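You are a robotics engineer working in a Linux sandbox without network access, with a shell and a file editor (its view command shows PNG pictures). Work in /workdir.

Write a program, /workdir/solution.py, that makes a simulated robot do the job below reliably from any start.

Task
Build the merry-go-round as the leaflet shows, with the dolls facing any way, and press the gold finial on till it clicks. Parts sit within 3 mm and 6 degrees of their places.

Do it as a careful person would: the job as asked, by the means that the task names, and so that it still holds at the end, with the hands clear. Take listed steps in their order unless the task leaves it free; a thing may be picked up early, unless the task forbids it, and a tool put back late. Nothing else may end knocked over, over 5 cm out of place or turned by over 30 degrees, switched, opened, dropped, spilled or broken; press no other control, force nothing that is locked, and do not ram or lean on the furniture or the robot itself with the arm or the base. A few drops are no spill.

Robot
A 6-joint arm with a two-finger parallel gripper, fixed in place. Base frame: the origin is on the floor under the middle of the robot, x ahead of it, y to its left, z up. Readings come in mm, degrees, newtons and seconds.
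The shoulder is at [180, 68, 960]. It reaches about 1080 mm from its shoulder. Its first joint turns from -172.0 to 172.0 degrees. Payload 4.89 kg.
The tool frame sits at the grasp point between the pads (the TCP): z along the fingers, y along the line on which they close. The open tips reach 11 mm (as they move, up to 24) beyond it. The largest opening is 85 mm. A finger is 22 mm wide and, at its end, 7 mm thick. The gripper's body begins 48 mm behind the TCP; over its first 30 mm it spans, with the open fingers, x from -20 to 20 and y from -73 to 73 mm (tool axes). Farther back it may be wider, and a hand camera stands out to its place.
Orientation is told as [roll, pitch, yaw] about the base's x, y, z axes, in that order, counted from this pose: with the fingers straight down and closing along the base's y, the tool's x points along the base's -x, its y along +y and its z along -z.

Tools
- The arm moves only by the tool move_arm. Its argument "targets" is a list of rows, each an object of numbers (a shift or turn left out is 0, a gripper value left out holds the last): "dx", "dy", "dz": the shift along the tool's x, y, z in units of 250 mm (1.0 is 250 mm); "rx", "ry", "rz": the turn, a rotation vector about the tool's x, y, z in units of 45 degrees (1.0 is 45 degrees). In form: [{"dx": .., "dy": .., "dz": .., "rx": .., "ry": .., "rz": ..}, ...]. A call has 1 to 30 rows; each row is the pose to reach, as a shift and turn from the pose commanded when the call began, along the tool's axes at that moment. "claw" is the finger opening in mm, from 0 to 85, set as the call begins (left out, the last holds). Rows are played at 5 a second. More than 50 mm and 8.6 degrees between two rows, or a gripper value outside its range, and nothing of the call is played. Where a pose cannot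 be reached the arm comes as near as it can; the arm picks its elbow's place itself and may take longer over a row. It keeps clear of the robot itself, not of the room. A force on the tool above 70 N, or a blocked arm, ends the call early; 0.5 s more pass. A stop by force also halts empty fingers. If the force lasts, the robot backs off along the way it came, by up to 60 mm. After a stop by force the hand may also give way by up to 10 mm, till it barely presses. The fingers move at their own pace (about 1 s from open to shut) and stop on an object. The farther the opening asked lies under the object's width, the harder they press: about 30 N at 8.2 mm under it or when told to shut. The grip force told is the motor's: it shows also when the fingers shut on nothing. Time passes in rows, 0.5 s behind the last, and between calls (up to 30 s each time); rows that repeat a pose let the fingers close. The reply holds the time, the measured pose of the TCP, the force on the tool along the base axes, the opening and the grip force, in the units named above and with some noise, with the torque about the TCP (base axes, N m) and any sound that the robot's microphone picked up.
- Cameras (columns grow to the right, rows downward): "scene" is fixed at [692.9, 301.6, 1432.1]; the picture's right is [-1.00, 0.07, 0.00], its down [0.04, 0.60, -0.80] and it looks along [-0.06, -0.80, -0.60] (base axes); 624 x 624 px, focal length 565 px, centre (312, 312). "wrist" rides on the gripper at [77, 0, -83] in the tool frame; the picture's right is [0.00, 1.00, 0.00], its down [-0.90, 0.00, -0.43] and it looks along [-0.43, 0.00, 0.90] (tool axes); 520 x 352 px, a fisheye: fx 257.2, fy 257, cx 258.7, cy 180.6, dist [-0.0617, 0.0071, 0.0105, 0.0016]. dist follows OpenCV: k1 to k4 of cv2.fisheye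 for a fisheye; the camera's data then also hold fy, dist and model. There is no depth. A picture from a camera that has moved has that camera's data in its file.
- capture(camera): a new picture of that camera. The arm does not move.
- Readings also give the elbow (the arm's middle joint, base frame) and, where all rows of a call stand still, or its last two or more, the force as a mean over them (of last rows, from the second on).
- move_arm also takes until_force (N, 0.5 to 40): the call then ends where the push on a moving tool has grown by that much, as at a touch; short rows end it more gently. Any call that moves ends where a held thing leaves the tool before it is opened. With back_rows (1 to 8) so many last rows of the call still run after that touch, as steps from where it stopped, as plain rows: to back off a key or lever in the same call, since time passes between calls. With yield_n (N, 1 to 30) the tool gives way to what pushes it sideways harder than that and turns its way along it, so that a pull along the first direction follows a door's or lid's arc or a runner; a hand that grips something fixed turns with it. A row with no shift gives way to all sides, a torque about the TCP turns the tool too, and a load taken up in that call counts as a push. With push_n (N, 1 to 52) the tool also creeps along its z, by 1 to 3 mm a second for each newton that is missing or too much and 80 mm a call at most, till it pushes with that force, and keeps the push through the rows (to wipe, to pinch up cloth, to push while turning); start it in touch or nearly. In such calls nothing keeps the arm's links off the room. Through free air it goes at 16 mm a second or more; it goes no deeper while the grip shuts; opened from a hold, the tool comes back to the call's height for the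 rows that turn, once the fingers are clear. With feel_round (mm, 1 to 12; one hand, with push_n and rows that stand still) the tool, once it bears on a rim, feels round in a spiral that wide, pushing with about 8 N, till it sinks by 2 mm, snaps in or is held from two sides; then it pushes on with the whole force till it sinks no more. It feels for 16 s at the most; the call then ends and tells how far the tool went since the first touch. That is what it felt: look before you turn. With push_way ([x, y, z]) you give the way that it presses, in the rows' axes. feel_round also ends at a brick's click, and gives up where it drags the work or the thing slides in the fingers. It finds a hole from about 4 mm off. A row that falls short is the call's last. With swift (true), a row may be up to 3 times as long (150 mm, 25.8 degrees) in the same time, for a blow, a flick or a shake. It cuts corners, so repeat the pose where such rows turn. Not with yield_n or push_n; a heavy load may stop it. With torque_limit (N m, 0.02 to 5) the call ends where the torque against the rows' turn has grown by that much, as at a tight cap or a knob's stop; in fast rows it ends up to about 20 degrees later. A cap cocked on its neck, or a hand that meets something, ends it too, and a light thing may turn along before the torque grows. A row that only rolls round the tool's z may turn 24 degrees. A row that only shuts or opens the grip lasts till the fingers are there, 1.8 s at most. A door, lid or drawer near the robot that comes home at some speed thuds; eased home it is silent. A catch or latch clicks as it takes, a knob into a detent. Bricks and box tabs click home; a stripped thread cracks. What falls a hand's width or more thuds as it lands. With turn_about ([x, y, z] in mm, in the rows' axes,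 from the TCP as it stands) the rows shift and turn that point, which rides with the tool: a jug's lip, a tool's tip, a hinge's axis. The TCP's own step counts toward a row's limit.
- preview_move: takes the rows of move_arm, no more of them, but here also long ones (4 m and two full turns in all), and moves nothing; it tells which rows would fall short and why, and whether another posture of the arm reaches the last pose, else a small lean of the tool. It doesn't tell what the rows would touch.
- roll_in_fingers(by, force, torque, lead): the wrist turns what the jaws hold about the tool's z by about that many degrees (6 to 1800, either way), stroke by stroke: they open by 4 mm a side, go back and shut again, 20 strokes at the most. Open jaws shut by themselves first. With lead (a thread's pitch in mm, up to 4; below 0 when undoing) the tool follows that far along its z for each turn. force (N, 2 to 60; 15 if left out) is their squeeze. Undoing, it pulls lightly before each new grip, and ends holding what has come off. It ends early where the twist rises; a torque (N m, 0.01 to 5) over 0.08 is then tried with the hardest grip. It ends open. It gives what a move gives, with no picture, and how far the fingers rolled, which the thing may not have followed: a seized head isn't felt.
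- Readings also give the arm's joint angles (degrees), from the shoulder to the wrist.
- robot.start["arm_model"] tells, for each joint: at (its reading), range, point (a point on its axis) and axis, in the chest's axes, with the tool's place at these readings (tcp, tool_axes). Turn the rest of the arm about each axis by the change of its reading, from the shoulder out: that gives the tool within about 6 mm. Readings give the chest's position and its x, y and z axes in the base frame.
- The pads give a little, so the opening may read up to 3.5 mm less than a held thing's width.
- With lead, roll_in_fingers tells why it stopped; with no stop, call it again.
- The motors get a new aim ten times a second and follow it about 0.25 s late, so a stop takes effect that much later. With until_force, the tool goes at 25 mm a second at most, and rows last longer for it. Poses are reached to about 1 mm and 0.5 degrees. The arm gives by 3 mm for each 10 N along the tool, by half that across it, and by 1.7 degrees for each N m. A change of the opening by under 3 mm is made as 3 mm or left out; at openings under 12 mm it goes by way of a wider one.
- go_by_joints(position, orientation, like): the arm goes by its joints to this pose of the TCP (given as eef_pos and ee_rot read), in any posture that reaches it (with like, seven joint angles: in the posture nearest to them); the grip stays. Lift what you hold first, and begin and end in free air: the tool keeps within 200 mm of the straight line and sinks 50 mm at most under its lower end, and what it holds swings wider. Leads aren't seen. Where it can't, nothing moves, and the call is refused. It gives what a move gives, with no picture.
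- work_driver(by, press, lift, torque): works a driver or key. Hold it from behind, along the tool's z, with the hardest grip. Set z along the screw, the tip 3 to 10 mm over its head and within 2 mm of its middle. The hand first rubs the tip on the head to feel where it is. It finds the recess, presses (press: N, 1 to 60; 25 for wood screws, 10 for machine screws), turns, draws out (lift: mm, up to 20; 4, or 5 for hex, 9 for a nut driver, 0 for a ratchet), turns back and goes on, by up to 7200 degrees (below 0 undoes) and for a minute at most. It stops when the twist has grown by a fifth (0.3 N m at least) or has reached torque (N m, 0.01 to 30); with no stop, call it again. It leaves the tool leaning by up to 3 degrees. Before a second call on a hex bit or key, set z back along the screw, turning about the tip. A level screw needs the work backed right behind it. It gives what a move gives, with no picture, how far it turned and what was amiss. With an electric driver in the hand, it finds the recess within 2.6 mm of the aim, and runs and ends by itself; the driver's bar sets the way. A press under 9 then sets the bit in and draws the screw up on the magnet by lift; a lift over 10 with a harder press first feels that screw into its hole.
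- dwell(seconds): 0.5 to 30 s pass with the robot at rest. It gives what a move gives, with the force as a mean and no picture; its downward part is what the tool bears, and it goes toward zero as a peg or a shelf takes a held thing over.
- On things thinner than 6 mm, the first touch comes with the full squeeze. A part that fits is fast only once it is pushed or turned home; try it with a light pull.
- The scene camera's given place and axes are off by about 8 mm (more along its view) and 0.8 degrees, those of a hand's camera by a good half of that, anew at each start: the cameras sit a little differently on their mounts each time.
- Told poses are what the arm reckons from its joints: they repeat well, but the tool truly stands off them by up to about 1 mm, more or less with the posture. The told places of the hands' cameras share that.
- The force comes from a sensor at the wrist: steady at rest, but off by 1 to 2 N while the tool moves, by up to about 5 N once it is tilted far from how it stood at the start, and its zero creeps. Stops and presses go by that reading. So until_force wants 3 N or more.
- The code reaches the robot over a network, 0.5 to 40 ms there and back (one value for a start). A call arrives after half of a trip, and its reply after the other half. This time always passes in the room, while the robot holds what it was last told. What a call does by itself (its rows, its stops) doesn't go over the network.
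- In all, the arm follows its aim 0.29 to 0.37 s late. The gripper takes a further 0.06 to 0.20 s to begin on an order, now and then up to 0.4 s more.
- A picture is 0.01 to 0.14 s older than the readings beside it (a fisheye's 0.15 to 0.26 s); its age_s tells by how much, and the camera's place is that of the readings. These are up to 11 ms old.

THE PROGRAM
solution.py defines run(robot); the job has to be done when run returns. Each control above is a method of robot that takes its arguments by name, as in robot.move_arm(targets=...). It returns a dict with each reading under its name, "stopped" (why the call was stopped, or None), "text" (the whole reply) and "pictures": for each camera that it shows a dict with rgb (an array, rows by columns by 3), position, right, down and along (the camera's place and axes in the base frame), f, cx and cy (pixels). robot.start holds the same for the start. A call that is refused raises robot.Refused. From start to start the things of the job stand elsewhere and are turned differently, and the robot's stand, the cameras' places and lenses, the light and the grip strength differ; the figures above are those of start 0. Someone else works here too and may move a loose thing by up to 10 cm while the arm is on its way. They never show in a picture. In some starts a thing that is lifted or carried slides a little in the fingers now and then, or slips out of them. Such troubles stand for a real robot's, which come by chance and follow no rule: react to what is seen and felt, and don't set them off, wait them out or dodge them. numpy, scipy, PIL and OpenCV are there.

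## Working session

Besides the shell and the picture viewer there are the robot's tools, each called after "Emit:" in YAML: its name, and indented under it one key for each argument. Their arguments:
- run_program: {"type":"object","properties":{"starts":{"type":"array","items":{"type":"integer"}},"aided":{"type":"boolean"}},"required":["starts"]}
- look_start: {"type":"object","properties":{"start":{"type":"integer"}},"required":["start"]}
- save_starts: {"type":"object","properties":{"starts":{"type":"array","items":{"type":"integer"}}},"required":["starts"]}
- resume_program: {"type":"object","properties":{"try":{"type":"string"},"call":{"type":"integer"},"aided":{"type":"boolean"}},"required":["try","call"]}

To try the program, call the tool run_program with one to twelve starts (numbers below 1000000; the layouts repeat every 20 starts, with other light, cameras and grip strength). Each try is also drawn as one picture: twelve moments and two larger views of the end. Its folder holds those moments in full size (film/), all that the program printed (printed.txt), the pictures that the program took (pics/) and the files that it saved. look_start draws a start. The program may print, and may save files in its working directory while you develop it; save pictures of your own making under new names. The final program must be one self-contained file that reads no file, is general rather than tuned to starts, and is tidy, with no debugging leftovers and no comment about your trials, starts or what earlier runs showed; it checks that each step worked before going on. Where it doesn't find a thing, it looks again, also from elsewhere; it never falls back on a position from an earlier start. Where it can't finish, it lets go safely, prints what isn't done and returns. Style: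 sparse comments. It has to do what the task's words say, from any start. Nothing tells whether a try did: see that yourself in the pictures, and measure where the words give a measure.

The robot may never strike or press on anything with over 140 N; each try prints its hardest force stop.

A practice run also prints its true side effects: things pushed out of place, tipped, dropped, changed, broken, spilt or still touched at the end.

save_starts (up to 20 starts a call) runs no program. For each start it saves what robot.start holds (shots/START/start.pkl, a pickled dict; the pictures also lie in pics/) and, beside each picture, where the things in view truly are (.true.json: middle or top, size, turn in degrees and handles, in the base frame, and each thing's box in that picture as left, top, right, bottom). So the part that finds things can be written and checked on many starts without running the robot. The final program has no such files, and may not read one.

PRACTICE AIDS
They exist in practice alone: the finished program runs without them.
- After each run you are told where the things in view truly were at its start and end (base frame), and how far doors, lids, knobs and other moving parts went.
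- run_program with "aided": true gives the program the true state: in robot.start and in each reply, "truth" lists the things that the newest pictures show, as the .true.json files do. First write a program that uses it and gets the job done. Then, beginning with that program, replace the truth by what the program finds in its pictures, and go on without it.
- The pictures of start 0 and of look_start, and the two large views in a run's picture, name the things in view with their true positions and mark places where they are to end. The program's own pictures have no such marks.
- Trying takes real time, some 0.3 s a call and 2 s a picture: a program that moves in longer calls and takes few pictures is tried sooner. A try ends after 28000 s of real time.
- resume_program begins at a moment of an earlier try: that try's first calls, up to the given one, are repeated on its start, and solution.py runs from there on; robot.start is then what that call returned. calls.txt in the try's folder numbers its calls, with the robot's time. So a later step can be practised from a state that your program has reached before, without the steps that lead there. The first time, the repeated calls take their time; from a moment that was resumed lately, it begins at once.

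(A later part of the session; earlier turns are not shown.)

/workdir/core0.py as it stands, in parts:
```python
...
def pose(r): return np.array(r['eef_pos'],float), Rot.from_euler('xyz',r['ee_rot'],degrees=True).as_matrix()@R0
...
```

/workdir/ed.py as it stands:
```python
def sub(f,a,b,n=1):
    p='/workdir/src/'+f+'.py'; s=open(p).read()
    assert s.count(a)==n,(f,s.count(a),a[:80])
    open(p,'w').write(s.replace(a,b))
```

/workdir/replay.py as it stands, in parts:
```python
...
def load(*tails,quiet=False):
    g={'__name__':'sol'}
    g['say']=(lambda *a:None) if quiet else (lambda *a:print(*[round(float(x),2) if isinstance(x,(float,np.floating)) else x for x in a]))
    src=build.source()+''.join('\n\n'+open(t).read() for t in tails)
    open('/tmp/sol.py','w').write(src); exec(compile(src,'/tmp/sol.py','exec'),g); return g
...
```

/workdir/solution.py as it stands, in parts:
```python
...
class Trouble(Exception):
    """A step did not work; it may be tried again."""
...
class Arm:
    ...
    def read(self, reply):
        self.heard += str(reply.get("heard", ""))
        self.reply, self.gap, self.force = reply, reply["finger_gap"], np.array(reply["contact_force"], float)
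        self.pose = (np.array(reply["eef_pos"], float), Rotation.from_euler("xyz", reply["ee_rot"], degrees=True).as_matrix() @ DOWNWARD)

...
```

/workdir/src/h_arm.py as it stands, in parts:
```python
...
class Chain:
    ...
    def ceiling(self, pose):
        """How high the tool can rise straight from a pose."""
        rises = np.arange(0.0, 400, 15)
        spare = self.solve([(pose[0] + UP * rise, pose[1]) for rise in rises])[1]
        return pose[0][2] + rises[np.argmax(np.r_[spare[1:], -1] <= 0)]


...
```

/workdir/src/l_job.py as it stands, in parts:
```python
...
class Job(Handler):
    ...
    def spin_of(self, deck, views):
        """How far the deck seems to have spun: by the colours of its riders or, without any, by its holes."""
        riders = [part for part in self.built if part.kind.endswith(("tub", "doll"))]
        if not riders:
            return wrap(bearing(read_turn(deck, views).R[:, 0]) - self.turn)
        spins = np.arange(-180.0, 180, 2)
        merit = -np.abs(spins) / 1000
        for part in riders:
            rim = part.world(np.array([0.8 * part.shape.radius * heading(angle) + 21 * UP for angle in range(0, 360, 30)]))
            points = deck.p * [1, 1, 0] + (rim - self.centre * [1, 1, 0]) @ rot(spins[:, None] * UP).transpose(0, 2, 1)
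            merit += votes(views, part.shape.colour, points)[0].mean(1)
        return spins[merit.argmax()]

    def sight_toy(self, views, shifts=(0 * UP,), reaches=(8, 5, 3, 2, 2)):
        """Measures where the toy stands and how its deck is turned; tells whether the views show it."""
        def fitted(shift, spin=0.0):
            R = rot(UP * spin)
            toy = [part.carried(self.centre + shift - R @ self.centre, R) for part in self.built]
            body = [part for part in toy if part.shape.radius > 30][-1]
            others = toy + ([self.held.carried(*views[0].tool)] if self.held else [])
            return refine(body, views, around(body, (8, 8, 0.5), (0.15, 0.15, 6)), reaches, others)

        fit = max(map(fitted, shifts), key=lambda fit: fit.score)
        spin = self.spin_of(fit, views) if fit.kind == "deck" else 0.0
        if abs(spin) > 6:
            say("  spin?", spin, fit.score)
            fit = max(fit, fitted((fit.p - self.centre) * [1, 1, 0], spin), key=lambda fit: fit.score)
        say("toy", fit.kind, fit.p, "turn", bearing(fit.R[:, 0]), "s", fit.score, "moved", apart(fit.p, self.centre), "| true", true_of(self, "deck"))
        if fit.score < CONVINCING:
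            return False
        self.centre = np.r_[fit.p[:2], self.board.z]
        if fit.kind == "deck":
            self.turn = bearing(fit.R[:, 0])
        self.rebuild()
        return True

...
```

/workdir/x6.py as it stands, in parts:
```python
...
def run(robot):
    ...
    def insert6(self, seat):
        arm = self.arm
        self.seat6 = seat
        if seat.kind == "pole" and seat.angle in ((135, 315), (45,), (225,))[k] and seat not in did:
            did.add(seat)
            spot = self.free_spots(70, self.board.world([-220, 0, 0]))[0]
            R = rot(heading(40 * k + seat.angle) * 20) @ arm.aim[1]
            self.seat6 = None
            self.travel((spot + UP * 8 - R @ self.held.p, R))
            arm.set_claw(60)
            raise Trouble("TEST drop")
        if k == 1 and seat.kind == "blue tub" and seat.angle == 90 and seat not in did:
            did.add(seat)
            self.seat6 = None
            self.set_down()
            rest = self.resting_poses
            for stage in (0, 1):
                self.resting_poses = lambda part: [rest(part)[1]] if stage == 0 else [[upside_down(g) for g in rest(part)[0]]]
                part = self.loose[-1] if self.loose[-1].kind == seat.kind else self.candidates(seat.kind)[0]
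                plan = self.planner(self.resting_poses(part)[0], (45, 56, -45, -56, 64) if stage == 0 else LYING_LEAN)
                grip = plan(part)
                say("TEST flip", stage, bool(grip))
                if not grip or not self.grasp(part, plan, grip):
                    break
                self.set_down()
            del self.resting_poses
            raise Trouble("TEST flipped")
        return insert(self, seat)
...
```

```bash
cd /workdir; cat src/h_arm.py src/i_grip.py
```

```text
# ---------------------------------------------------------------- the arm

WRIST_BACK, LINK_RADIUS = 242.0, 58.0
CLEAR_OF_ITSELF = np.array([[-112, -180, 0, -180, 12, -180], [180, 180, 180, 245, 151, 180]])[..., None]


def yaw_of(R):
    return np.degrees(np.arctan2(-R[..., 0, 1], R[..., 1, 1]))


class Chain:
    """The arm's joints: which poses it reaches, and where its links are then."""

    def __init__(self, start):
        model = start["arm_model"]
        origin, axes = np.array(start["chest position"]), np.array(start["chest axes"]).T
        used = np.linalg.norm(model["axis"], axis=1) > 0.5
        self.rest, self.limits = np.array(model["at"])[used], np.array(model["range"])[used]
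        self.limits = np.clip(self.limits, *CLEAR_OF_ITSELF)
        self.points = np.array(model["point"])[used] @ axes.T + origin
        self.axes = unit(np.array(model["axis"])[used]) @ axes.T
        self.tcp, self.tool = axes @ model["tcp"] + origin, axes @ np.array(model["tool_axes"]).T

    def forward(self, q):
        R, t = np.tile(np.eye(3), (len(q), 1, 1)), np.zeros((len(q), 3))
        points, axes = [], []
        for j in range(6):
            points.append(R @ self.points[j] + t)
            axes.append(R @ self.axes[j])
            turn = rot(axes[j] * (q[:, j:j + 1] - self.rest[j]))
            R, t = turn @ R, np.einsum("nij,nj->ni", turn, t - points[j]) + points[j]
        return R @ self.tcp + t, R @ self.tool, np.stack(points, 1), np.stack(axes, 1)

    def solve(self, poses):
        """For each pose: the joint angles, the degrees left to the nearest limit (below 0 if out of reach), the links."""
        p, R = np.array([pose[0] for pose in poses]), np.array([pose[1] for pose in poses])
        q = np.tile(self.rest, (len(p), 1))
        swivel = wrap(bearing((p - WRIST_BACK * R[:, :, 2] - self.points[0]).T) - bearing(self.tcp - self.points[0]))
        q[:, 0] += swivel
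        q[:, 5] += swivel - yaw_of(R) + yaw_of(self.tool)
        for _ in range(14):
            at, turned, points, axes = self.forward(q)
            error = np.c_[(p - at) / 300, np.radians(turn_of(R @ turned.transpose(0, 2, 1)))]
            J = np.concatenate([np.cross(axes, at[:, None] - points) / 300, axes], 2)
            step = np.degrees(np.linalg.solve(J @ J.transpose(0, 2, 1) + 1e-4 * np.eye(6), J @ error[..., None])[..., 0])
            q += step / np.maximum(1, np.abs(step).max(1, keepdims=True) / 25)
            q[:, 2] = np.maximum(q[:, 2], 4)
        q[:, 5] = wrap(q[:, 5])
        spare = np.minimum(q - self.limits[:, 0], self.limits[:, 1] - q).min(1) - 8
        wrist = p - WRIST_BACK * R[:, :, 2]
        spare = np.minimum(spare, (np.linalg.norm((wrist - self.points[0])[:, :2], axis=1) - 270) / 3)
        forearm = [points[:, 3] + share * (points[:, 2] - points[:, 3]) for share in (0, 0.15, 0.3, 0.5)]
        links = np.stack([wrist, (wrist + points[:, 4]) / 2, points[:, 4], (points[:, 4] + points[:, 3]) / 2] + forearm, 1)
        return q, np.where(np.linalg.norm(error, axis=1) < 0.004, spare, -90.0), links

    def ceiling(self, pose):
        """How high the tool can rise straight from a pose."""
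        rises = np.arange(0.0, 400, 15)
        spare = self.solve([(pose[0] + UP * rise, pose[1]) for rise in rises])[1]
        return pose[0][2] + rises[np.argmax(np.r_[spare[1:], -1] <= 0)]


class Arm:
    """Plays poses as rows and keeps the pose last commanded."""

    def __init__(self, robot):
        self.robot, self.chain, self.heard = robot, Chain(robot.start), ""
        self.read(robot.start)
        self.aim, self.mishaps = self.pose, []

    def dislike(self, pose):
        """A cost for poses like those in which something went wrong."""
        return sum(12.0 for p, R in self.mishaps if apart(p, pose[0]) < 50 and np.linalg.norm(turn_of(R.T @ pose[1])) < 28)

    def read(self, reply):
        self.heard += str(reply.get("heard", ""))
        self.reply, self.gap, self.force = reply, reply["finger_gap"], np.array(reply["contact_force"], float)
        self.pose = (np.array(reply["eef_pos"], float), Rotation.from_euler("xyz", reply["ee_rot"], degrees=True).as_matrix() @ DOWNWARD)

    def play(self, poses, **options):
        """Returns why the motion was stopped, or None."""
        for first in range(0, len(poses), 30):
            p0, R0 = self.aim
            rows = [dict(zip(("dx", "dy", "dz", "rx", "ry", "rz"), np.r_[R0.T @ (p - p0) / 250, turn_of(R0.T @ R) / 45].tolist()))
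                    for p, R in poses[first:first + 30]]
            try:
                self.read(self.robot.move_arm(targets=rows, **options))
            except self.robot.Refused as refusal:
                raise Trouble(f"the arm refused a move: {refusal}")
            self.aim = poses[first:first + 30][-1]
            stopped = self.reply["stopped"] or ("out of reach" if "out of reach" in self.reply["text"] else None)
            if stopped or "push_n" in options or "yield_n" in options:
                self.aim = self.pose
            if stopped:
                return stopped
        return None

    def go(self, poses, **options):
        stopped = self.play(poses, **options)
        if stopped:
            raise Trouble(f"a move was {stopped}")

    def line(self, p, R=None, step=40.0):
        """Poses on the straight way to a near pose."""
        p0, R0 = self.aim
        turn = np.zeros(3) if R is None else turn_of(R @ R0.T)
        count = 1 + int(max(np.linalg.norm(p - p0) / step, np.linalg.norm(turn) / 8))
        return [(p0 + (p - p0) * share, rot(turn * share) @ R0) for share in np.arange(1, count + 1) / count]

    def shift(self, by, step=40.0, **options):
        return self.play(self.line(self.aim[0] + by, step=step), **options)

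    def set_claw(self, opening):
        self.play([self.aim], claw=float(np.clip(opening, 0, 85)))
        for _ in range(3):
            before = self.gap
            self.play([self.aim])
            if abs(self.gap - before) < 0.3:
                break

    def sweep(self, start, end, level=False):
        """Poses from start to end, turned the way that the last joint allows.

        With level, the lean turns along with the yaw, which keeps a held part level; without, the wrist goes straighter.
        """
        (p0, R0), (p1, R1) = start, end
        q = self.chain.solve([start, end])[0]
        leans = [turn_of(swing(-UP, R[:, 2])) for R in (R0, R1)]
        yaws = [yaw_of(rot(-lean) @ R) for lean, R in zip(leans, (R0, R1))]
        rolled = (q[1, 0] - q[1, 5]) - (q[0, 0] - q[0, 5])
        yaw = rolled + wrap(yaws[1] - yaws[0] - rolled)
        change = rot(-UP * yaw * level) @ leans[1] - leans[0]
        count = 1 + int(max(np.linalg.norm(p1 - p0) / 42, np.hypot(yaw, np.linalg.norm(change)) / 7.5))
        while True:
            poses = [(p0 + (p1 - p0) * t, rot(rot(UP * yaw * t * level) @ (leans[0] + change * t)) @ attitude(yaws[0] + yaw * t))
                     for t in np.linspace(0, 1, count + 1)]
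            if max(np.linalg.norm(turn_of(a[1].T @ b[1])) for a, b in zip(poses, poses[1:])) < 8.2:
                return poses
            count += 1


def subdivided(poses, count):
    return [(p + (q - p) * share, rot(turn_of(S @ R.T) * share) @ R)
            for (p, R), (q, S) in zip(poses, poses[1:]) for share in np.arange(count) / count] + poses[-1:]


def distance_to(points, posts, board):
    """How near points come to the posts or the floor."""
    nearest = (points[:, 2] - board.floor(points)).min()
    low, high = points.min(0), points.max(0)
    posts = posts[(posts[:, 3] > low[2] - 30) & (np.maximum(low[:2] - posts[:, :2], posts[:, :2] - high[:2]).max(1) < posts[:, 2] + 30 + LINK_RADIUS)]
    if len(posts):
        points = points[points[:, 2] < posts[:, 3].max() + 30]
        side = np.hypot(points[:, :1] - posts[:, 0], points[:, 1:2] - posts[:, 1]) - posts[:, 2]
        nearest = min(nearest, np.hypot(side.clip(0), (points[:, 2:] - posts[:, 3]).clip(0)).min())
    return nearest


def gap_beside(points, posts, board):
    """The sideways room that points have; none if they touch the floor."""
    if (points[:, 2] - board.floor(points)).min() < 0.4:
        return -1.0
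    posts = posts[(posts[:, 3] > points[:, 2].min() - 0.4) & (np.linalg.norm(posts[:, :2] - points[0, :2], axis=1) < posts[:, 2] + 130)]
    side = np.hypot(points[:, :1] - posts[:, 0], points[:, 1:2] - posts[:, 1]) - posts[:, 2]
    return np.where(points[:, 2:] < posts[:, 3] + 0.4, side, 30.0).min(initial=30.0)


def body_room(pose, body, links, posts, board):
    return min(distance_to(body @ pose[1].T + pose[0], posts, board), distance_to(links - UP * LINK_RADIUS, posts + [0, 0, LINK_RADIUS, 0], board) + 4)


# ---------------------------------------------------------------- choosing grips

LIFT = 72.0


@dataclass
class Hold:
    """How a kind is gripped: on this radius between two heights, the pads no lower than lowest, by leans in order of liking."""
    radius: float
    zone: tuple
    lowest: float
    leans: tuple


ANY_LEAN = (0, 15, -15, 30, 45, -30, 56, -40, -50, 64)
SLIM_LEAN = (0, 15, -15, -30, 58, 24, -40, 66, -50, 50, 40)
POLE_LEAN = (-15, -30, 0, 58, -40, 15, 66, -50, 50, 24, 40, 80, 75)
LYING_LEAN = (90, -90, 78, 70, 110, -70, -110, 55, 125, -125, -55, 40, 140, -140, -40)
HOLDS = {
    "ring": Hold(20, (1, 8), 1.0, (54, 58, -40)),
    "deck": Hold(15, (17, 32), 17.2, (50, 55, -40)),
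    "column": Hold(15, (15, 50), 12, (58, 52, 64, -40, 45, -50)),
    "red tub": Hold(20, (9, 22), 9, ANY_LEAN),
    "blue tub": Hold(20, (9, 22), 9, ANY_LEAN),
    "yellow doll": Hold(11, (13, 25), 13, SLIM_LEAN),
    "green doll": Hold(11, (13, 25), 13, SLIM_LEAN),
    "pole": Hold(5, (35, 65), 35, POLE_LEAN),
    "canopy": Hold(16, (38, 50), 38.2, ANY_LEAN),
    "collar": Hold(14, (1, 10), 1.0, ANY_LEAN),
    "finial": Hold(13.2, (8, 15), 0.0, (72, 64, 78, 55, 45, -45, -55)),
}


@dataclass
class Grip:
    """A planned grip: the tool's pose, the opening to come with, the part in the tool's frame and the last joint's angle."""
    pose: tuple
    opening: float
    held: Part
    roll: float
    cost: float


def seat_in_pads(kind, lean, down, drop):
    """Where the part's foot lies in the tool's frame; the pads end at most drop under the zone's middle, along down."""
    hold = HOLDS[kind]
    tip, axis = tip_reach(2 * hold.radius), attitude(0, lean)[2]
    middle = np.mean(hold.zone)
    x, z = np.meshgrid(np.arange(-16, 16.1, 0.5), np.arange(tip - 30, tip + 4, 0.5))
    spots = np.stack([x.ravel(), 0 * x.ravel(), z.ravel()], 1)
    corners = np.array([[-11, 0, tip], [11, 0, tip]])[:, None] - spots
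    allowed = (((corners @ -axis).max(0) <= middle - hold.lowest) | (abs(lean) >= 90)) & ((corners @ down).max(0) <= drop)
    line = spots[:, None] + (np.linspace(*hold.zone, 15) - middle)[:, None] * axis
    depth = np.minimum(11 - np.abs(line[..., 0]), np.minimum(tip - line[..., 2], line[..., 2] - tip + 36))
    merit = np.sqrt(depth.clip(0, 9)).mean(1) * allowed
    return (spots[merit.argmax()] - middle * axis, merit.max()) if merit.max() > 0.5 else (None, 0.0)


def tool_for(held, goal):
    R = goal.R @ held.R.T
    return goal.p - R @ held.p, R


def squared(held):
    """A held part, spun about its axis till its y lies along the pads' line."""
    x = unit(np.cross([0, 1, 0], held.axis))
    return replace(held, R=np.array([x, np.cross(held.axis, x), held.axis]).T)


def turned(part, step):
    turns = [rot(UP * turn) for turn in np.arange(0, 360, step)]
    return [replace(part, p=part.middle + R @ (part.p - part.middle), R=R @ part.R) for R in turns]


def rate(chain, poses, helds, lift, rooms, posts, board, slack=0.0):
    """Grips for those poses where the hand fits with one of these rooms round the part, and can rise by lift."""
    width, posts = 2 * HOLDS[helds[0].kind].radius, posts - [0, 0, slack, slack]
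    angles, spares, links = chain.solve(poses)
    above = chain.solve([(p + UP * lift, R) for p, R in poses])[1]
    spares = np.where(above > 0, np.minimum(spares, above + 5), -1)
    grips = []
    for i in np.flatnonzero(spares > 0):
        options = []
        for opening in width + np.array(rooms):
            fingers, body = hand_points(opening, width)
            beside = gap_beside(fingers @ poses[i][1].T + poses[i][0], posts, board)
            room = body_room(poses[i], body, links[i], posts, board) if beside > 1.5 else 0.0
            if room > 3.5 and distance_to(body @ poses[i][1].T + poses[i][0], posts_of(helds[i].carried(*poses[i])), board) > 3.5 - slack:
                cost = 30 * np.exp(-beside / 3) + 30 * np.exp(-room / 6) + 8 * np.exp(-spares[i] / 8) + 0.3 * (width + rooms[0] - opening)
                options.append(Grip(poses[i], opening, helds[i], angles[i, 5], cost))
                if beside > (opening - width) / 2 - 2:
                    break
        grips += sorted(options, key=lambda grip: grip.cost)[:1]
    return grips


def picks_of(chain, part, lean, posts, ground):
    """The ways to take a part by one lean between the tool and the part's axis."""
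    hold, shape = HOLDS[part.kind], part.shape
    poses, helds, extras, lying = [], [], [], part.stance == "lying"
    for end in [part] + [upside_down(part)] * shape.reversible:
        centre = end.at(np.mean(hold.zone))
        if lying:
            frame = rot(UP * bearing(end.axis)) @ rot([0, angle_between(end.axis, UP), 0])
            spins = [side + roll for side in (0, 180) for roll in (0, -15, 15, -30, 30)]
        elif shape.period:
            frame, spins = end.R, shape.marks[4] + np.arange(0, 360, 30)
        else:
            frame, spins = swing(UP, end.axis), np.arange(0, 360, 10)
        for spin in spins:
            R = frame @ rot(UP * spin) @ attitude(0, lean)
            if R[2, 2] > -0.3:
                continue
            # Beside a step in the floor the fingers may go down into the gap or stay above the step.
            sides = centre + np.array([[-1, 1]] * 2)[..., None] * R[:, 1] * (hold.radius + np.array([7, 18])[:, None, None])
            levels = np.maximum(ground.level(sides), ground.level(centre) if lying else -np.inf)
            for level in levels[:1 + (levels[1] > levels[0]).any()]:
                foot, merit = seat_in_pads(part.kind, lean, -R[2], (sides[0, :, 2] - level).min() - 1.0)
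                if foot is not None:
                    poses.append((end.p - R @ foot, R))
                    held = replace(end.within(*poses[-1]), sunk=0.0)
                    helds.append(held if shape.period and not lying else squared(held))
                    extras.append(25 * abs(R[2, 1]) + 3 * (3 - merit))
    grips = rate(chain, poses, helds, LIFT, (18, 10), posts, ground.board) if poses else []
    return [replace(grip, cost=grip.cost + extras[helds.index(grip.held)]) for grip in grips]


def places_for(chain, held, goals, posts, board, slack=0.0):
    """The ways to set a held part down in one of these poses."""
    lift = max(board.z + AXLE_TOP + 20 - goals[0].p[2], 50)
    return rate(chain, [tool_for(held, goal) for goal in goals], [held] * len(goals), lift, (7,), posts, board, slack)


def plan_grip(arm, part, goals, leans, posts, ground):
    """The best way to take a part such that it can be set down in one of the goals, or None."""
    best = None
    for rank, lean in enumerate(leans):
        if best and best.cost < 2.0 * rank + 4:
            break
        picks = [replace(grip, cost=grip.cost + 2.0 * rank + arm.dislike(grip.pose) + np.linalg.norm(turn_of(grip.pose[1] @ arm.aim[1].T)) / 30)
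                 for grip in picks_of(arm.chain, part, lean, posts, ground)]
        known = {}
        for grip in sorted(picks, key=lambda grip: grip.cost)[:10]:
            if best and best.cost < grip.cost:
                break
            key = (*grip.held.p.round(1), *grip.held.R[:, 0].round(2))
            if key not in known:
                known[key] = places_for(arm.chain, grip.held, goals, posts, ground.board)
            total = grip.cost + min((place.cost + abs(place.roll - grip.roll) / 60 for place in known[key]), default=np.inf)
            if total < (best.cost if best else np.inf):
                best = replace(grip, cost=total)
    return best
```

```bash
cd /workdir; cat ed.py build.py rec.py dbg.py; cat > /tmp/e1.py <<'E'
from ed import sub
sub("src/l_job.py", 'merit = -np.abs(spins) / 1000', 'merit = -np.abs(spins) / 300')
sub("src/l_job.py", 'spin = self.spin_of(fit, views) if fit.kind == "deck" else 0.0', 'spin = self.spin_of(fit, views) if fit.kind == "deck" and len(views) > 1 else 0.0')
sub("src/h_arm.py", "return pose[0][2] + rises[np.argmax(np.r_[spare[1:], -1] <= 0)]", "return pose[0][2] + rises[np.argmax(np.r_[spare[1:], -90] <= np.clip(spare[0] - 0.8, -20, 0))]")
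E
./py /tmp/e1.py
for s in 49 60; do echo "=== $s"; grep -n -E "^(=====|TROUBLE|TEST|  spin|SLID)" runs/018_start$s/trace.txt | cut -c1-90 | sed -n 5,34p; done
```

```text
def sub(f,a,b,n=1):
    p='/workdir/src/'+f+'.py'; s=open(p).read()
    assert s.count(a)==n,(f,s.count(a),a[:80])
    open(p,'w').write(s.replace(a,b))
import glob,sys
def source(): return ''.join(open(f).read() for f in sorted(glob.glob('/workdir/src/[a-z]_*.py')))
if __name__=='__main__':
    s=source()
    for t in sys.argv[1:]: s+='\n\n'+open(t).read()
    open('/workdir/solution.py','w').write(s.rstrip()+'\n')
import pickle as _pickle, traceback as _tb, time as _time, re as _re
np.set_printoptions(precision=2, suppress=True, linewidth=200)
_LOG = []
_OUT = open("trace.txt", "w")
def say(*a):
    print(*[round(float(x), 2) if isinstance(x, (float, np.floating)) else x for x in a], file=_OUT, flush=True)
class _Rec:
    def __init__(s, robot):
        s._r = robot; s.Refused = robot.Refused; s.start = robot.start; s.n = 0; s.truth = robot.start.get("truth")
        _LOG.append(("start", {}, s._pack(robot.start)))
    def _pack(s, r):
        r = dict(r)
        r["pictures"] = {k: dict(v, rgb=cv2.imencode(".png", np.asarray(v["rgb"]))[1]) for k, v in (r.get("pictures") or {}).items()}
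        return r
    def __getattr__(s, name):
        def call(**k):
            s.n += 1
            try: r = getattr(s._r, name)(**k)
            except s.Refused as e:
                _LOG.append((name, k, str(e))); say(f"  #{s.n} {name} REFUSED", e); raise
            _LOG.append((name, k, s._pack(r)))
            if r.get("truth") is not None: s.truth = r["truth"]
            if name == "capture": say(f"  #{s.n} capture")
            else:
                extra = [l for l in r["text"].split("\n") if l.split(":")[0] not in ("time","eef_pos","ee_rot","contact_force","torque","finger_gap","gripper_force","joint angles","elbow","chest position","chest axes","joints allow a turn about the tool's z of","truth","mean force") and not l.startswith("stopped")]
                say(f"  #{s.n} t{r['time']} n{len(k.get('targets', []))}", {a: b for a, b in k.items() if a != "targets"} or "", r["eef_pos"], r["ee_rot"], "F", r["contact_force"], "g", r["finger_gap"], r["gripper_force"], (r["stopped"] or "").replace("the force on the tool changed by as much as was asked; the commanded pose now lies on the row's line, as far along as the tool got","TOUCH"), "MF%s" % r["mean force"] if "mean force" in r else "", extra or "", "")
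            return r
        return call
_run = run
def run(robot):
    r = _Rec(robot)
    try: _run(r)
    except Exception:
        say(_tb.format_exc()); print(_tb.format_exc()[-600:])
    finally:
        _pickle.dump(_LOG, open("replies.pkl", "wb"))
def hb(h):
    return f"foot{h.p.round(1)} lean{np.degrees(np.arctan2(h.axis[0], -h.axis[2])):.1f} s{h.score:.2f}"
_NAMES = {'bearing ring':'ring','round deck':'deck','striped centre column':'column','yellow peg doll':'yellow doll','green peg doll':'green doll','canopy pole':'pole','striped canopy':'canopy','gold finial':'finial','blue collar':'collar','merry-go-round plinth':'plinth'}
def true_of(cell, kind):
    return [(o['centre'], o['yaw'], o.get('tilt')) for o in getattr(cell.robot, 'truth', None) or [] if _NAMES.get(o['name'], o['name']) == kind]
def true_held(cell, view):
    mid = cell.held.carried(*view.tool).middle
    t = sorted(true_of(cell, cell.held.kind), key=lambda o: np.linalg.norm(o[0] - mid))
    return (str((view.tool[1].T @ (t[0][0] - mid)).round(1)), t[0][2]) if t else None
=== 49
65:===== Seat(kind='ring', foot=18, entry=178.0, drop=0.0, radius=0.0, angle=0.0, push=4.0
102:===== Seat(kind='deck', foot=26, entry=178.0, drop=0.0, radius=0.0, angle=0.0, push=4.
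139:===== Seat(kind='column', foot=58, entry=178.0, drop=0.0, radius=0.0, angle=0.0, push=
157:  spin? -20.87 0.44
177:===== Seat(kind='red tub', foot=36, entry=42, drop=0, radius=56.0, angle=0, push=4.0) 
210:===== Seat(kind='red tub', foot=36, entry=42, drop=0, radius=56.0, angle=180, push=4.0
248:===== Seat(kind='blue tub', foot=36, entry=42, drop=0, radius=56.0, angle=90, push=4.0
267:TEST flip 0 True
287:TEST flip 1 False
288:TROUBLE blue tub TEST flipped
303:===== Seat(kind='blue tub', foot=36, entry=42, drop=0, radius=56.0, angle=90, push=4.0
338:===== Seat(kind='blue tub', foot=36, entry=42, drop=0, radius=56.0, angle=270, push=4.
357:SLID
358:TROUBLE blue tub it has slid in the fingers
383:===== Seat(kind='blue tub', foot=36, entry=42, drop=0, radius=56.0, angle=270, push=4.
400:  spin? -180.0 0.82
407:  spin? -180.0 0.8
414:  spin? -180.0 0.8
674:TROUBLE blue tub it does not go home
691:  spin? 176.0 0.74
701:===== Seat(kind='blue tub', foot=36, entry=42, drop=0, radius=56.0, angle=270, push=4.
719:  spin? -178.0 0.84
726:  spin? 178.0 0.79
733:  spin? -178.0 0.84
941:TROUBLE blue tub it does not go home
957:  spin? -18.0 0.08
959:  spin? -168.0 0.64
1066:===== Seat(kind='blue tub', foot=36, entry=42, drop=0, radius=56.0, angle=270, push=4
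1103:===== Seat(kind='yellow doll', foot=41, entry=58, drop=5.5, radius=56.0, angle=0, pus
1327:TROUBLE yellow doll it does not go home
=== 60
144:  spin? -31.5 0.0
171:===== Seat(kind='red tub', foot=36, entry=42, drop=0, radius=56.0, angle=0, push=4.0) 
208:===== Seat(kind='red tub', foot=36, entry=42, drop=0, radius=56.0, angle=180, push=4.0
244:TEST spin -55 None
251:  spin? -52.0 0.57
254:===== Seat(kind='blue tub', foot=36, entry=42, drop=0, radius=56.0, angle=90, push=4.0
291:===== Seat(kind='blue tub', foot=36, entry=42, drop=0, radius=56.0, angle=270, push=4.
308:  spin? -178.0 0.83
315:  spin? -180.0 0.85
322:  spin? -180.0 0.85
620:TROUBLE blue tub it does not go home
638:  spin? -178.0 0.85
645:===== Seat(kind='blue tub', foot=36, entry=42, drop=0, radius=56.0, angle=270, push=4.
677:===== Seat(kind='yellow doll', foot=41, entry=58, drop=5.5, radius=56.0, angle=0, push
711:===== Seat(kind='yellow doll', foot=41, entry=58, drop=5.5, radius=56.0, angle=180, pu
748:===== Seat(kind='green doll', foot=41, entry=58, drop=5.5, radius=56.0, angle=90, push
946:TROUBLE green doll it could not be taken
947:===== Seat(kind='green doll', foot=41, entry=58, drop=5.5, radius=56.0, angle=90, push
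1141:TROUBLE green doll it could not be taken
1142:===== Seat(kind='green doll', foot=41, entry=58, drop=5.5, radius=56.0, angle=90, pus
1336:TROUBLE green doll it could not be taken
1337:===== Seat(kind='green doll', foot=41, entry=58, drop=5.5, radius=56.0, angle=90, pus
1532:TROUBLE green doll it could not be taken
1533:===== Seat(kind='green doll', foot=41, entry=58, drop=5.5, radius=56.0, angle=90, pus
1728:TROUBLE green doll it could not be taken
1729:===== Seat(kind='green doll', foot=41, entry=58, drop=5.5, radius=56.0, angle=90, pus
1925:TROUBLE green doll it could not be taken
1926:===== Seat(kind='green doll', foot=41, entry=58, drop=5.5, radius=56.0, angle=90, pus
2121:TROUBLE green doll it could not be taken
2122:===== Seat(kind='green doll', foot=41, entry=58, drop=5.5, radius=56.0, angle=90, pusTraceback (most recent call last):
  File "/tmp/e1.py", line 2, in <module>
    sub("src/l_job.py", 'merit = -np.abs(spins) / 1000', 'merit = -np.abs(spins) / 300')
    ~~~^^^^^^^^^^^^^^^^^^^^^^^^^^^^^^^^^^^^^^^^^^^^^^^^^^^^^^^^^^^^^^^^^^^^^^^^^^^^^^^^^
  File "/workdir/ed.py", line 2, in sub
    p='/workdir/src/'+f+'.py'; s=open(p).read()
                                 ~~~~^^^
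FileNotFoundError: [Errno 2] No such file or directory: '/workdir/src/src/l_job.py.py'
```

```bash
cd /workdir; sed -i 's#"src/\([a-z_]*\)\.py"#"\1"#' /tmp/e1.py; ./py /tmp/e1.py; sed -n 748,800p runs/018_start60/trace.txt | cut -c1-190; echo ...; grep -n -E "^(toy|sits)" runs/018_start60/trace.txt | sed -n 14,34p | cut -c1-170
```

```text
===== Seat(kind='green doll', foot=41, entry=58, drop=5.5, radius=56.0, angle=90, push=4.0) 519
  #520 t835.8 n10 {'claw': 85} [470.5, -523.0, 908.6] [-0.3, 0.3, 90.0] F [1.1, -0.4, 0.3] g 85.3 0.1  MF[0.4, -0.33, 0.16]  
  #521 capture
  #522 t838.4 n9 {'claw': 85} [469.8, -410.7, 881.1] [0.0, 50.2, 89.9] F [2.6, 0.1, -4.6] g 85.3 0.1  MF[1.98, 0.32, -3.66]  
  #523 capture
  #524 t842.5 n16 {'claw': 85} [417.0, -495.5, 900.1] [-0.3, -12.3, 0.2] F [0.5, -0.2, -0.3] g 85.3 0.1  MF[0.74, -0.25, -0.26]  
  #525 capture
   stock green doll [ 471.78 -495.61  747.86] -> [ 471.64 -496.41  747.69] 0.83
  #526 t848.9 n4 {'claw': 85} [469.3, -496.8, 855.5] [-0.2, 0.0, 0.2] F [0.8, 0.0, 0.7] g 85.3 0.0  MF[0.82, -0.39, 0.18]  
  #527 capture
   stock green doll [ 471.64 -496.41  747.69] -> [ 471.13 -496.59  748.01] 0.77
pick green doll upright [ 471.13 -496.59  748.01] s 0.84 cost 2.64 foot[-2.   0.  36.9] lean0.0 s0.84
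  #528 t851.3 n3 {'claw': np.int64(40)} [469.0, -497.7, 855.4] [-0.2, 0.0, 0.2] F [0.7, -0.2, 0.2] g 40.0 0.1  MF[0.87, -0.25, 0.22]  
  #529 t855.2 n16 {'until_force': 8} [468.9, -496.6, 784.9] [-0.2, 0.0, 0.2] F [0.8, -0.5, 0.1] g 40.0 0.0    
  #530 t857.4 n1 {'claw': 13.0} [468.9, -496.5, 784.9] [-0.2, 0.0, 0.2] F [0.9, -0.2, 0.4] g 22.4 42.7  MF[0.73, -0.26, 0.35]  
  #531 t858.4 n1  [468.9, -496.5, 784.9] [-0.2, 0.0, 0.2] F [0.7, -0.1, 0.2] g 22.4 42.8  MF[0.74, -0.27, 0.35]  
  #532 t860.9 n9  [496.1, -524.1, 857.2] [-0.2, 0.0, 0.2] F [0.9, -0.7, 0.2] g 22.4 43.3    
  #533 capture
held foot[-2.3  0.  36.6] lean0.0 s0.84 | firm foot[-2.4 -0.7 36.6] lean0.3 s0.75 0.75 | best foot[-2.4 -0.7 36.6] lean0.3 s0.75 0.75 | true ('[-0.4  0.4  0.6]', 1)
  #534 t862.0 n1  [496.3, -523.8, 859.7] [-0.2, 0.0, 0.2] F [0.4, 0.0, -0.3] g 22.4 42.8    
  #535 t863.2 n2  [530.7, -471.5, 859.5] [0.1, 0.0, 0.2] F [0.5, 0.5, -0.3] g 22.4 43.0    
  #536 t864.7 n4  [531.1, -471.5, 823.6] [0.2, 0.0, 0.2] F [0.7, 0.0, 0.3] g 22.4 43.3  MF[0.8, -0.19, -0.09]  
  #537 t866.8 n7 {'until_force': 6} [531.2, -471.9, 793.4] [0.2, 0.0, 0.2] F [0.5, 0.2, -0.3] g 22.4 42.9    
  #538 t869.0 n11 {'until_force': 4} [531.6, -472.2, 784.8] [0.2, 0.0, 0.2] F [0.8, 0.0, 0.8] g 22.4 43.0 stopped in row 9: TOUCH   
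  #539 t870.4 n1 {'claw': 29.0} [531.6, -472.3, 784.9] [0.2, 0.0, 0.2] F [0.6, 0.0, 0.2] g 28.9 0.1  MF[0.56, 0.05, 0.36]  
  #540 t871.3 n1  [531.6, -472.3, 784.9] [0.2, 0.0, 0.2] F [0.3, -0.2, 0.1] g 28.9 0.0  MF[0.5, 0.07, 0.34]  
  #541 t873.0 n5  [531.4, -471.5, 856.7] [0.2, 0.0, 0.2] F [0.5, -0.6, -0.2] g 28.9 0.0    
  #542 t879.0 n4 {'claw': 85} [507.3, -471.0, 910.2] [0.0, -0.1, -0.3] F [1.3, -0.2, -0.3] g 85.3 0.1  MF[0.72, 0.08, 0.11]  
  #543 capture
  #544 t881.6 n9 {'claw': 85} [619.2, -470.9, 882.3] [-0.1, 50.1, -0.1] F [2.2, 1.6, 0.0] g 85.3 0.0  MF[1.39, 2.37, 1.7]  
  #545 capture
  #546 t885.7 n16 {'claw': 85} [533.0, -526.2, 901.3] [-0.1, -11.8, 90.0] F [0.9, 0.5, 1.7] g 85.3 0.1  MF[0.89, 0.65, 1.35]  
  #547 capture
   stock green doll [ 534.   -472.75  748.09] -> [ 533.99 -473.08  748.12] 0.83
  #548 t893.0 n5 {'claw': 85} [532.9, -474.3, 857.4] [-0.4, 0.2, 80.1] F [0.5, -0.3, 0.5] g 85.3 0.1  MF[0.62, -0.26, 0.34]  
  #549 capture
   stock green doll [ 533.99 -473.08  748.12] -> [ 534.39 -473.3   747.99] 0.81
pick green doll upright [ 534.39 -473.3   747.99] s 1.0 cost 2.85 foot[-2.   0.  36.9] lean0.0 s1.00
  #550 t895.4 n3 {'claw': np.int64(40)} [533.7, -474.5, 856.9] [-0.1, 0.2, 80.1] F [0.3, 0.0, 0.6] g 40.0 0.1  MF[0.5, 0.06, 0.23]  
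  #551 t899.3 n16 {'until_force': 8} [533.6, -475.5, 785.3] [-0.1, 0.2, 80.1] F [0.6, -0.1, 0.6] g 40.0 0.0    
  #552 t901.5 n1 {'claw': 13.0} [533.6, -475.5, 785.4] [-0.1, 0.2, 80.1] F [0.5, -0.1, 3.2] g 22.1 43.3  MF[0.23, 0.15, 2.13]  
  #553 t902.5 n1  [533.6, -475.5, 785.4] [-0.1, 0.2, 80.1] F [0.3, 0.2, 3.4] g 22.1 43.7  MF[0.38, 0.13, 3.44]  
  #554 t905.0 n9  [538.3, -479.8, 856.8] [-0.1, 0.2, 80.1] F [0.3, 0.3, -0.4] g 22.1 43.4    
  #555 capture
held foot[-3.1 -0.  37.3] lean0.2 s1.00 | firm foot[-3.4 -0.6 37.3] lean0.2 s0.75 0.74 | best foot[-3.4 -0.6 37.3] lean0.2 s0.75 0.74 | true ('[-0.2  0.1  0.3]', 0)
  #556 t906.2 n1  [538.4, -479.8, 861.1] [-0.1, 0.2, 80.1] F [0.2, 0.8, 0.0] g 22.1 42.8    
  #557 t907.1 n1  [559.8, -445.4, 861.1] [-0.1, 0.6, 74.8] F [0.9, 0.4, -0.5] g 22.1 42.8    
  #558 t908.7 n4  [560.6, -445.5, 825.1] [-0.2, 0.6, 74.9] F [0.8, -0.1, -0.2] g 22.1 43.4  MF[0.78, -0.25, -0.14]  
  #559 t910.8 n7 {'until_force': 6} [560.6, -445.8, 795.2] [-0.2, 0.6, 74.9] F [0.8, 0.2, 0.4] g 22.1 43.1    
  #560 t913.4 n11 {'until_force': 4} [560.7, -445.9, 785.4] [-0.2, 0.6, 74.8] F [1.0, 0.0, 1.1] g 22.1 43.3 stopped in row 10: TOUCH   
  #561 t914.5 n1 {'claw': 29.0} [560.7, -445.9, 785.4] [-0.2, 0.6, 74.8] F [1.3, -0.2, 0.4] g 29.6 0.0  MF[0.9, -0.04, 0.64]  
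  #562 t915.4 n1  [560.7, -445.9, 785.5] [-0.2, 0.6, 74.8] F [0.7, 0.0, 0.5] g 29.6 0.0  MF[0.88, -0.04, 0.56]  
  #563 t917.1 n5  [560.3, -446.0, 856.9] [-0.2, 0.6, 74.9] F [0.6, -0.2, -0.1] g 29.6 0.1    
...
253:sits red tub 180 s 0.78 off [-0.48 -0.53 -0.17] tilt 0.08 turn 
272:toy deck [ 672.04 -509.91  773.06] turn 170.36 s 0.84 moved 0.25 | true [([672.0, -509.0, 790.0], 170.0, 0)]
289:toy deck [ 671.91 -510.61  773.48] turn -135.9 s 0.94 moved 0.72 | true [([672.0, -509.0, 790.0], -136.0, 0)]
290:sits blue tub 90 s 0.81 off [-0.05  0.77 -0.23] tilt 0.04 turn 
309:toy deck [ 671.67 -510.27  773.14] turn 44.21 s 0.85 moved 0.41 | true [([672.0, -509.0, 790.0], -136.0, 0)]
316:toy deck [ 671.82 -509.97  773.21] turn -136.13 s 0.86 moved 0.33 | true [([672.0, -510.0, 790.0], -136.0, 1)]
323:toy deck [ 671.72 -510.08  773.19] turn 43.85 s 0.86 moved 0.15 | true [([672.0, -509.0, 790.0], -136.0, 0)]
636:toy deck [ 673.87 -507.54  774.49] turn 42.47 s 0.07 moved 3.33 | true [([740.0, -575.0, 790.0], -136.0, 0)]
637:toy deck [ 739.41 -576.34  773.8 ] turn 43.95 s 0.81 moved 94.73 | true [([740.0, -575.0, 790.0], -136.0, 0)]
639:toy deck [ 739.51 -575.84  773.55] turn -135.96 s 0.88 moved 0.51 | true [([740.0, -575.0, 790.0], -136.0, 0)]
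640:sits deck 0.0 s 0.89 off [ 0.06 -0.04 -0.57] tilt 0.26 turn 0.03
641:sits column 0.0 s 0.7 off [0.22 0.06 0.4 ] tilt 0.3 turn -2.0
642:sits red tub 0 s 0.87 off [-0.37  0.39 -0.21] tilt 0.16 turn 
643:sits red tub 180 s 0.83 off [ 0.32 -0.45 -0.22] tilt 0.25 turn 
644:sits blue tub 90 s 0.86 off [-0.42  1.16 -0.15] tilt 0.11 turn 
663:toy deck [ 739.69 -575.09  772.88] turn -135.85 s 0.86 moved 0.78 | true [([740.0, -575.0, 790.0], -136.0, 0)]
675:toy deck [ 739.83 -575.16  773.32] turn -135.98 s 0.92 moved 0.16 | true [([740.0, -575.0, 790.0], -136.0, 0)]
676:sits blue tub 270 s 0.77 off [ 0.54  0.03 -0.2 ] tilt 0.04 turn 
694:toy deck [ 739.69 -575.88  773.17] turn -135.9 s 0.82 moved 0.73 | true [([740.0, -575.0, 790.0], -136.0, 0)]
709:toy deck [ 739.56 -576.09  773.56] turn -135.78 s 0.86 moved 0.25 | true [([739.0, -575.0, 790.0], -136.0, 0)]
710:sits yellow doll 0 s 0.61 off [-0.6   0.39 -0.2 ] tilt 0.19 turn 
```

```bash
cd /workdir; cat src/g_find.py
```

```text
# ---------------------------------------------------------------- finding parts

KIT = {"plinth": 1, "canopy": 1, "deck": 1, "red tub": 2, "blue tub": 2, "column": 1, "green doll": 2,
       "yellow doll": 2, "finial": 1, "collar": 1, "ring": 1, "pole": 4}
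CONVINCING, SURE, CERTAIN = 0.4, 0.54, 0.7


class Ground:
    """What a part can rest on: the table, the board, the flat tops of the big parts and the floors of the pole holes."""

    def __init__(self, board, parts=()):
        self.board = board
        self.tops = [(part.p, part.shape.radius, part.at(part.shape.pieces[0][1][-1][1])[2])
                     for part in parts if part.kind in ("plinth", "deck")]
        self.holes = [part.world(POLE_CIRCLE * heading(45 + 90 * i) + 4 * UP) for part in parts if part.kind == "deck" for i in range(4)]

    def level(self, points):
        z = self.board.floor(points)
        for centre, radius, top in self.tops:
            z = np.where(np.linalg.norm(points[..., :2] - centre[:2], axis=-1) < radius, np.maximum(z, top), z)
        for hole in self.holes:
            z = np.where(np.linalg.norm(points[..., :2] - hole[:2], axis=-1) < 6, hole[2], z)
        return z

    def settle(self, part):
        skin = part.world(np.vstack(part.shape.skins))
        return replace(part, p=part.p + UP * (self.level(skin) - skin[:, 2]).max())

    def prior(self, part):
        """The pose in which a part of this stance would rest here."""
        middle, size = part.middle, max(part.shape.radius, part.shape.height / 2)
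        uneven = np.ptp(self.level(middle + size * np.array([heading(a) for a in range(0, 360, 45)]))) > 1
        if part.stance == "lying":
            axis, slack = unit(part.axis * [1, 1, 0]), 10.0 if uneven or part.kind == "finial" else 2.0
            frame, spread = np.array([axis, np.cross(UP, axis), UP]).T, (10, 10, 1.5, 1, slack, 25)
        elif part.stance == "leaning":
            axis, frame, spread = self.leaning_axis(middle, part.shape.radius), np.eye(3), (10, 10, 1.5, 4, 4, 10)
        else:
            axis, frame, spread = UP, np.eye(3), (10, 10, 0.6, 0.6, 0.6, 10)
        likely = replace(part, p=middle - axis * part.shape.height / 2, R=swing(part.axis, axis) @ part.R)
        if part.stance == "upright":
            return replace(likely, p=np.r_[likely.p[:2], self.level(likely.p * [1, 1, 0])]), frame, np.array(spread)
        height = self.settle(part).middle[2] - middle[2]
        return replace(likely, p=likely.p + UP * height), frame, np.array(spread)

    def leaning_axis(self, middle, radius):
        local = self.board.local(middle)[:2]
        beyond = np.abs(local) - BOARD_HALF
        side = beyond.argmax()
        tilt = np.arctan2(BOARD_THICK, max(beyond[side] - 3, 0) + 0.93 * radius)
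        return UP * np.cos(tilt) + self.board.axes[:, side] * np.sign(local[side]) * np.sin(tilt)


def guesses_at(kind, spot, lying, ground):
    shape = SHAPES[kind]

    def guess(axis, stance):
        return ground.settle(Part(kind, spot - axis * shape.height / 2, swing(UP, axis), stance=stance))

    if lying:
        return [guess(heading(a), "lying") for a in np.arange(0, 180 if shape.reversible else 360, 20 if kind == "pole" else 30)]
    inset = ground.board.inset(spot)
    found = []
    if not -shape.radius + 4 < inset < -4:
        found.append(Part(kind, np.r_[spot[:2], ground.level(spot)], np.eye(3), sunk=RACK_HEIGHT * (kind == "pole")))
    if -shape.radius - 8 < inset < 4:
        found.append(guess(ground.leaning_axis(spot, shape.radius), "leaning"))
    return found


def spots_of(kind, lying, views, ground, cells, free):
    """The places where the views agree best on a part's colour."""
    shape = SHAPES[kind]
    body = shape.pieces[0][1][-1][1]
    heights = [shape.radius] if lying else [0.8 * body] if body < 30 else np.array([0.3, 0.6, 0.95]) * body
    colour = "red" if kind == "canopy" else shape.colour
    cells = cells * [1, 1, 0] + ground.level(cells)[..., None] * UP
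    layers = [votes(views, colour, cells + UP * height) for height in heights]
    share = np.float32(np.mean([mean * ramp(weight, 0.05, 0.3) for mean, weight in layers], axis=0))
    step = np.linalg.norm((cells[0, 1] - cells[0, 0])[:2])
    extent = max(shape.radius, shape.height / 2) if lying else shape.radius
    span = np.arange(-int(extent / step) - 3, int(extent / step) + 4) * step
    distance = np.hypot(span, span[:, None])
    disc = ramp(distance, shape.radius + step / 2, shape.radius - step / 2)
    border = (distance > extent + step / 2) * (distance <= span[-1])
    match = cv2.filter2D(share, -1, np.float32(disc / disc.sum() - 0.8 * border / border.sum()))
    if lying:
        match = ndi.gaussian_filter(match, shape.height / 8 / step)
    match *= free
    peaks = np.argwhere((match == ndi.maximum_filter(match, 2 * int(max(shape.radius, 12) / step) + 1)) & (match > 0.1))
    return [(match[i, j], cells[i, j], lying) for i, j in peaks]


def upside_down(part):
    return replace(part, p=part.at(part.shape.height), R=part.R @ rot([180, 0, 0]))


def shows_bottom(tub, views, others):
    """Whether a tub that was fitted the right way up lacks its opening."""
    edges = [measure_edges(view, tub, 3, others) for view in views]
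    rim = [hit for edge in edges if edge for hit in edge[3][~edge[4]] > 0]
    return len(rim) > 12 and np.mean(rim) < 0.35


def fit_loose(part, views, ground, others, reaches=(8, 6, 4, 3, 2)):
    if part.stance != "lying" and part.axis[2] < 0:
        part = upside_down(part)
    if part.shape.radius > 30:
        part = refine(part, views, ground.prior, (20, 14, 8), others)
    if part.shape.marks and part.stance != "lying":
        part = read_turn(part, views)
    part = refine(part, views, ground.prior, reaches, others)
    tilt = 90 - abs(90 - angle_between(part.axis, UP))
    stance = "upright" if tilt < 5 else "leaning" if tilt < 55 and part.stance == "leaning" else "lying"
    if stance != part.stance:
        part = refine(replace(part, stance=stance), views, ground.prior, reaches[-3:], others)
    if part.kind.endswith("tub") and stance != "lying" and shows_bottom(part, views, others):
        part = upside_down(part)
        part = refine(part, views, around(part, (1, 1, 0.5), (0.5, 0.5, 1)), reaches[-1:], others)
    return part


def showing(views, point, count=4):
    seen = [view for view in views if view.shows(view.project(point[None]))[0]]
    return sorted(seen, key=lambda view: np.linalg.norm(view.p - point))[:count]


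def in_sight(view, part, others):
    """Whether a view shows most of a part, near enough to judge by."""
    points = part.world(np.vstack(part.shape.skins))[::3]
    shown = view.shows(view.project(points))
    for other in others:
        if np.linalg.norm(other.middle - view.p) < np.linalg.norm(part.middle - view.p) and other.at(other.shape.height)[2] > part.middle[2]:
            flat, hulls = outlines(other, view.p)
            for hull, _ in hulls:
                shown &= ~inside(hull, flat(points))
    return shown.mean() > 0.8 and np.linalg.norm(part.middle - view.p) < 420


def overlap(a, b):
    """Whether two parts claim the same room."""
    if min(a.shape.radius, b.shape.radius) < 30 < max(a.shape.radius, b.shape.radius):
        big, small = (a, b) if a.shape.radius > 30 else (b, a)
        return big.kind == "canopy" and apart(big.p, small.middle) < big.shape.radius + 3
    lines = [np.array([part.at(h) for h in np.linspace(0.15, 0.85, 7) * part.shape.height]) for part in (a, b)]
    return np.linalg.norm(lines[0][:, None] - lines[1], axis=-1).min() < 0.75 * (a.shape.radius + b.shape.radius)


def find_parts(wanted, views, board, known, blocked, centre=None, reach=160.0):
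    """Finds up to wanted[kind] parts beside the known ones, on the whole table or round a centre."""
    half = BOARD_HALF + 130 if centre is None else np.array([reach, reach])
    u, v = np.meshgrid(np.arange(-half[0], half[0], 3.0), np.arange(-half[1], half[1], 3.0))
    cells = np.stack([u, v, 0 * u], -1) @ board.axes.T + (board.centre if centre is None else centre)
    green = votes(views, "table", cells * [1, 1, 0] + (board.z - BOARD_THICK) * UP)[0]
    on_table = ndi.gaussian_filter(np.maximum(green, board.inset(cells) > 0), 8) > 0.35
    found = []

    def supported(part):
        ends = np.array([part.p, part.at(part.shape.height)])
        return on_table.ravel()[np.linalg.norm(cells.reshape(-1, 1, 3)[..., :2] - ends[:, :2], axis=-1).argmin(0)].all()

    for group in (("plinth", "canopy", "deck"), ("red tub", "blue tub", "collar", "green doll"), ("column", "yellow doll", "finial"), ("ring", "pole")):
        others = list(known) + found
        ground = Ground(board, others if group[0] != "plinth" else ())
        free = on_table.copy()
        for x, y, radius, _ in np.vstack([blocked] + [posts_of(part) for part in others if part.kind not in ("plinth", "deck")]):
            free &= (cells[..., 0] - x) ** 2 + (cells[..., 1] - y) ** 2 > radius ** 2
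        fits = []
        for kind in (kind for kind in group if wanted[kind] > 0):
            stances = (False,) if SHAPES[kind].radius > 1.2 * SHAPES[kind].height else (False, True)
            spots = [spot for lying in stances for spot in spots_of(kind, lying, views, ground, cells, free)]
            tries = 0
            for _, spot, lying in sorted(spots, key=lambda entry: -entry[0]):
                sure = [fit for fit in fits if fit.score > CERTAIN]
                if tries > 9 + wanted[kind] or sum(fit.kind == kind for fit in sure) >= wanted[kind]:
                    break
                if not any(apart(fit.middle, spot) < max(fit.shape.radius + 5, 14) for fit in sure):
                    near, tries = showing(views, spot + 10 * UP), tries + 1
                    rough = [refine(guess, near[:2], ground.prior, (9, 5), others) for guess in guesses_at(kind, spot, lying, ground)]
                    rough = sorted(rough, key=lambda fit: -fit.score)[:2]
                    fine = [fit_loose(guess, near, ground, others) for guess in rough]
                    fits += sorted(fine, key=lambda fit: -fit.score)[:1]
        for fit in sorted(fits, key=lambda fit: -fit.score):
            missing = wanted[fit.kind] > sum(part.kind == fit.kind for part in found)
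            if missing and fit.score > CONVINCING and supported(fit) and not any(overlap(fit, part) for part in list(known) + found):
                found.append(fit)
    return found
```

```bash
cd /workdir; cat > /tmp/c1.py <<'E'
import glob,re,collections
c=collections.Counter()
for f in sorted(glob.glob('runs/01[4567]_start*/trace.txt')):
    n=0;kind=None
    for l in open(f):
        if l.startswith('====='): kind=l.split("'")[1]; n=0
        if l.startswith('pick'): n=0
        if l.startswith('held'): n+=1
        if l.startswith('  lined') and n:
            c[n]+=1
            if n>3: print(f,kind,n)
            n=0
print(c)
E
./py /tmp/c1.py; cat t_moved.py; ./py t_moved.py 016 2>&1 | tail -40
```

```text
Counter({2: 734, 3: 5})
import pickle,glob,sys,numpy as np
for run in sorted(sum([glob.glob(f'runs/{r}_start*') for r in sys.argv[1:]],[])):
    L=pickle.load(open(run+'/replies.pkl','rb')); prev=None; tcp=None; known={}
    for n,(nm,k,r) in enumerate(L):
        if isinstance(r,str): continue
        if 'eef_pos' in r: tcp=np.array(r['eef_pos'])
        for o in r.get('truth') or []:
            c=np.array(o['centre']); K=known.setdefault(o['name'],[])
            if not any(np.linalg.norm(c-q)<12 for q in K):
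                if 0<n<=22 and len(K)>={"canopy pole":4}.get(o["name"],2 if "tub" in o["name"] or "doll" in o["name"] else 1) and c[2]<800 and np.linalg.norm(c-tcp)>90: print(run[5:],n,o['name'],c,o['tilt'],'nearest earlier',round(min([np.linalg.norm(c-q) for q in K]+[999])),'tcp',tcp)
                K.append(c)
016_start59 20 striped canopy [ 419. -575.  773.] 0 nearest earlier 61 tcp [ 327.3 -773.9  866.9]
```

```bash
cd /workdir; cat > /tmp/c2.py <<'E'
import pickle,glob,sys,numpy as np
for run in sorted(glob.glob('runs/01[24567]_start*')):
    try: L=pickle.load(open(run+'/replies.pkl','rb'))
    except Exception as e: continue
    last={}
    for n,(nm,k,r) in enumerate(L):
        if isinstance(r,str): continue
        for o in r.get('truth') or []:
            c=np.array(o['centre'])
            if o['name'] in('round deck','merry-go-round plinth'):
                p=last.get(o['name'])
                if p is not None and np.linalg.norm((c-p)[:2])>6 and abs(c[2]-p[2])<3 and (c[2]<800): print(run[5:],n,o['name'],p,c)
                last[o['name']]=c
E
./py /tmp/c2.py
```

```text
014_start37 464 round deck [ 636. -545.  790.] [ 643. -543.  791.]
017_start60 198 round deck [ 672. -510.  790.] [ 679. -509.  790.]
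```

```bash
cd /workdir; cat > /tmp/e2.py <<'E'
from ed import sub
sub("l_job", """np.linalg.norm(before.p - self.held.p) < 4:
                break
""", """np.linalg.norm(before.p - self.held.p) < 4:
                break
        else:
            raise Trouble("it and its seat do not keep still")
""")
E
./py /tmp/e2.py; sed -i 's/\[\[upside_down(g) for g in rest(part)\[0\]\]\]/[[replace(upside_down(g), p=upside_down(g).p + UP * 14) for g in rest(part)[0]]]/' x6.py; grep -n upside x6.py; python3 build.py dbg.py x6.py rec.py; cp solution.py snap/019.py; python3 -c "import ast;ast.parse(open('solution.py').read())"
```

```text
24:                self.resting_poses = lambda part: [rest(part)[1]] if stage == 0 else [[replace(upside_down(g), p=upside_down(g).p + UP * 14) for g in rest(part)[0]]]
```

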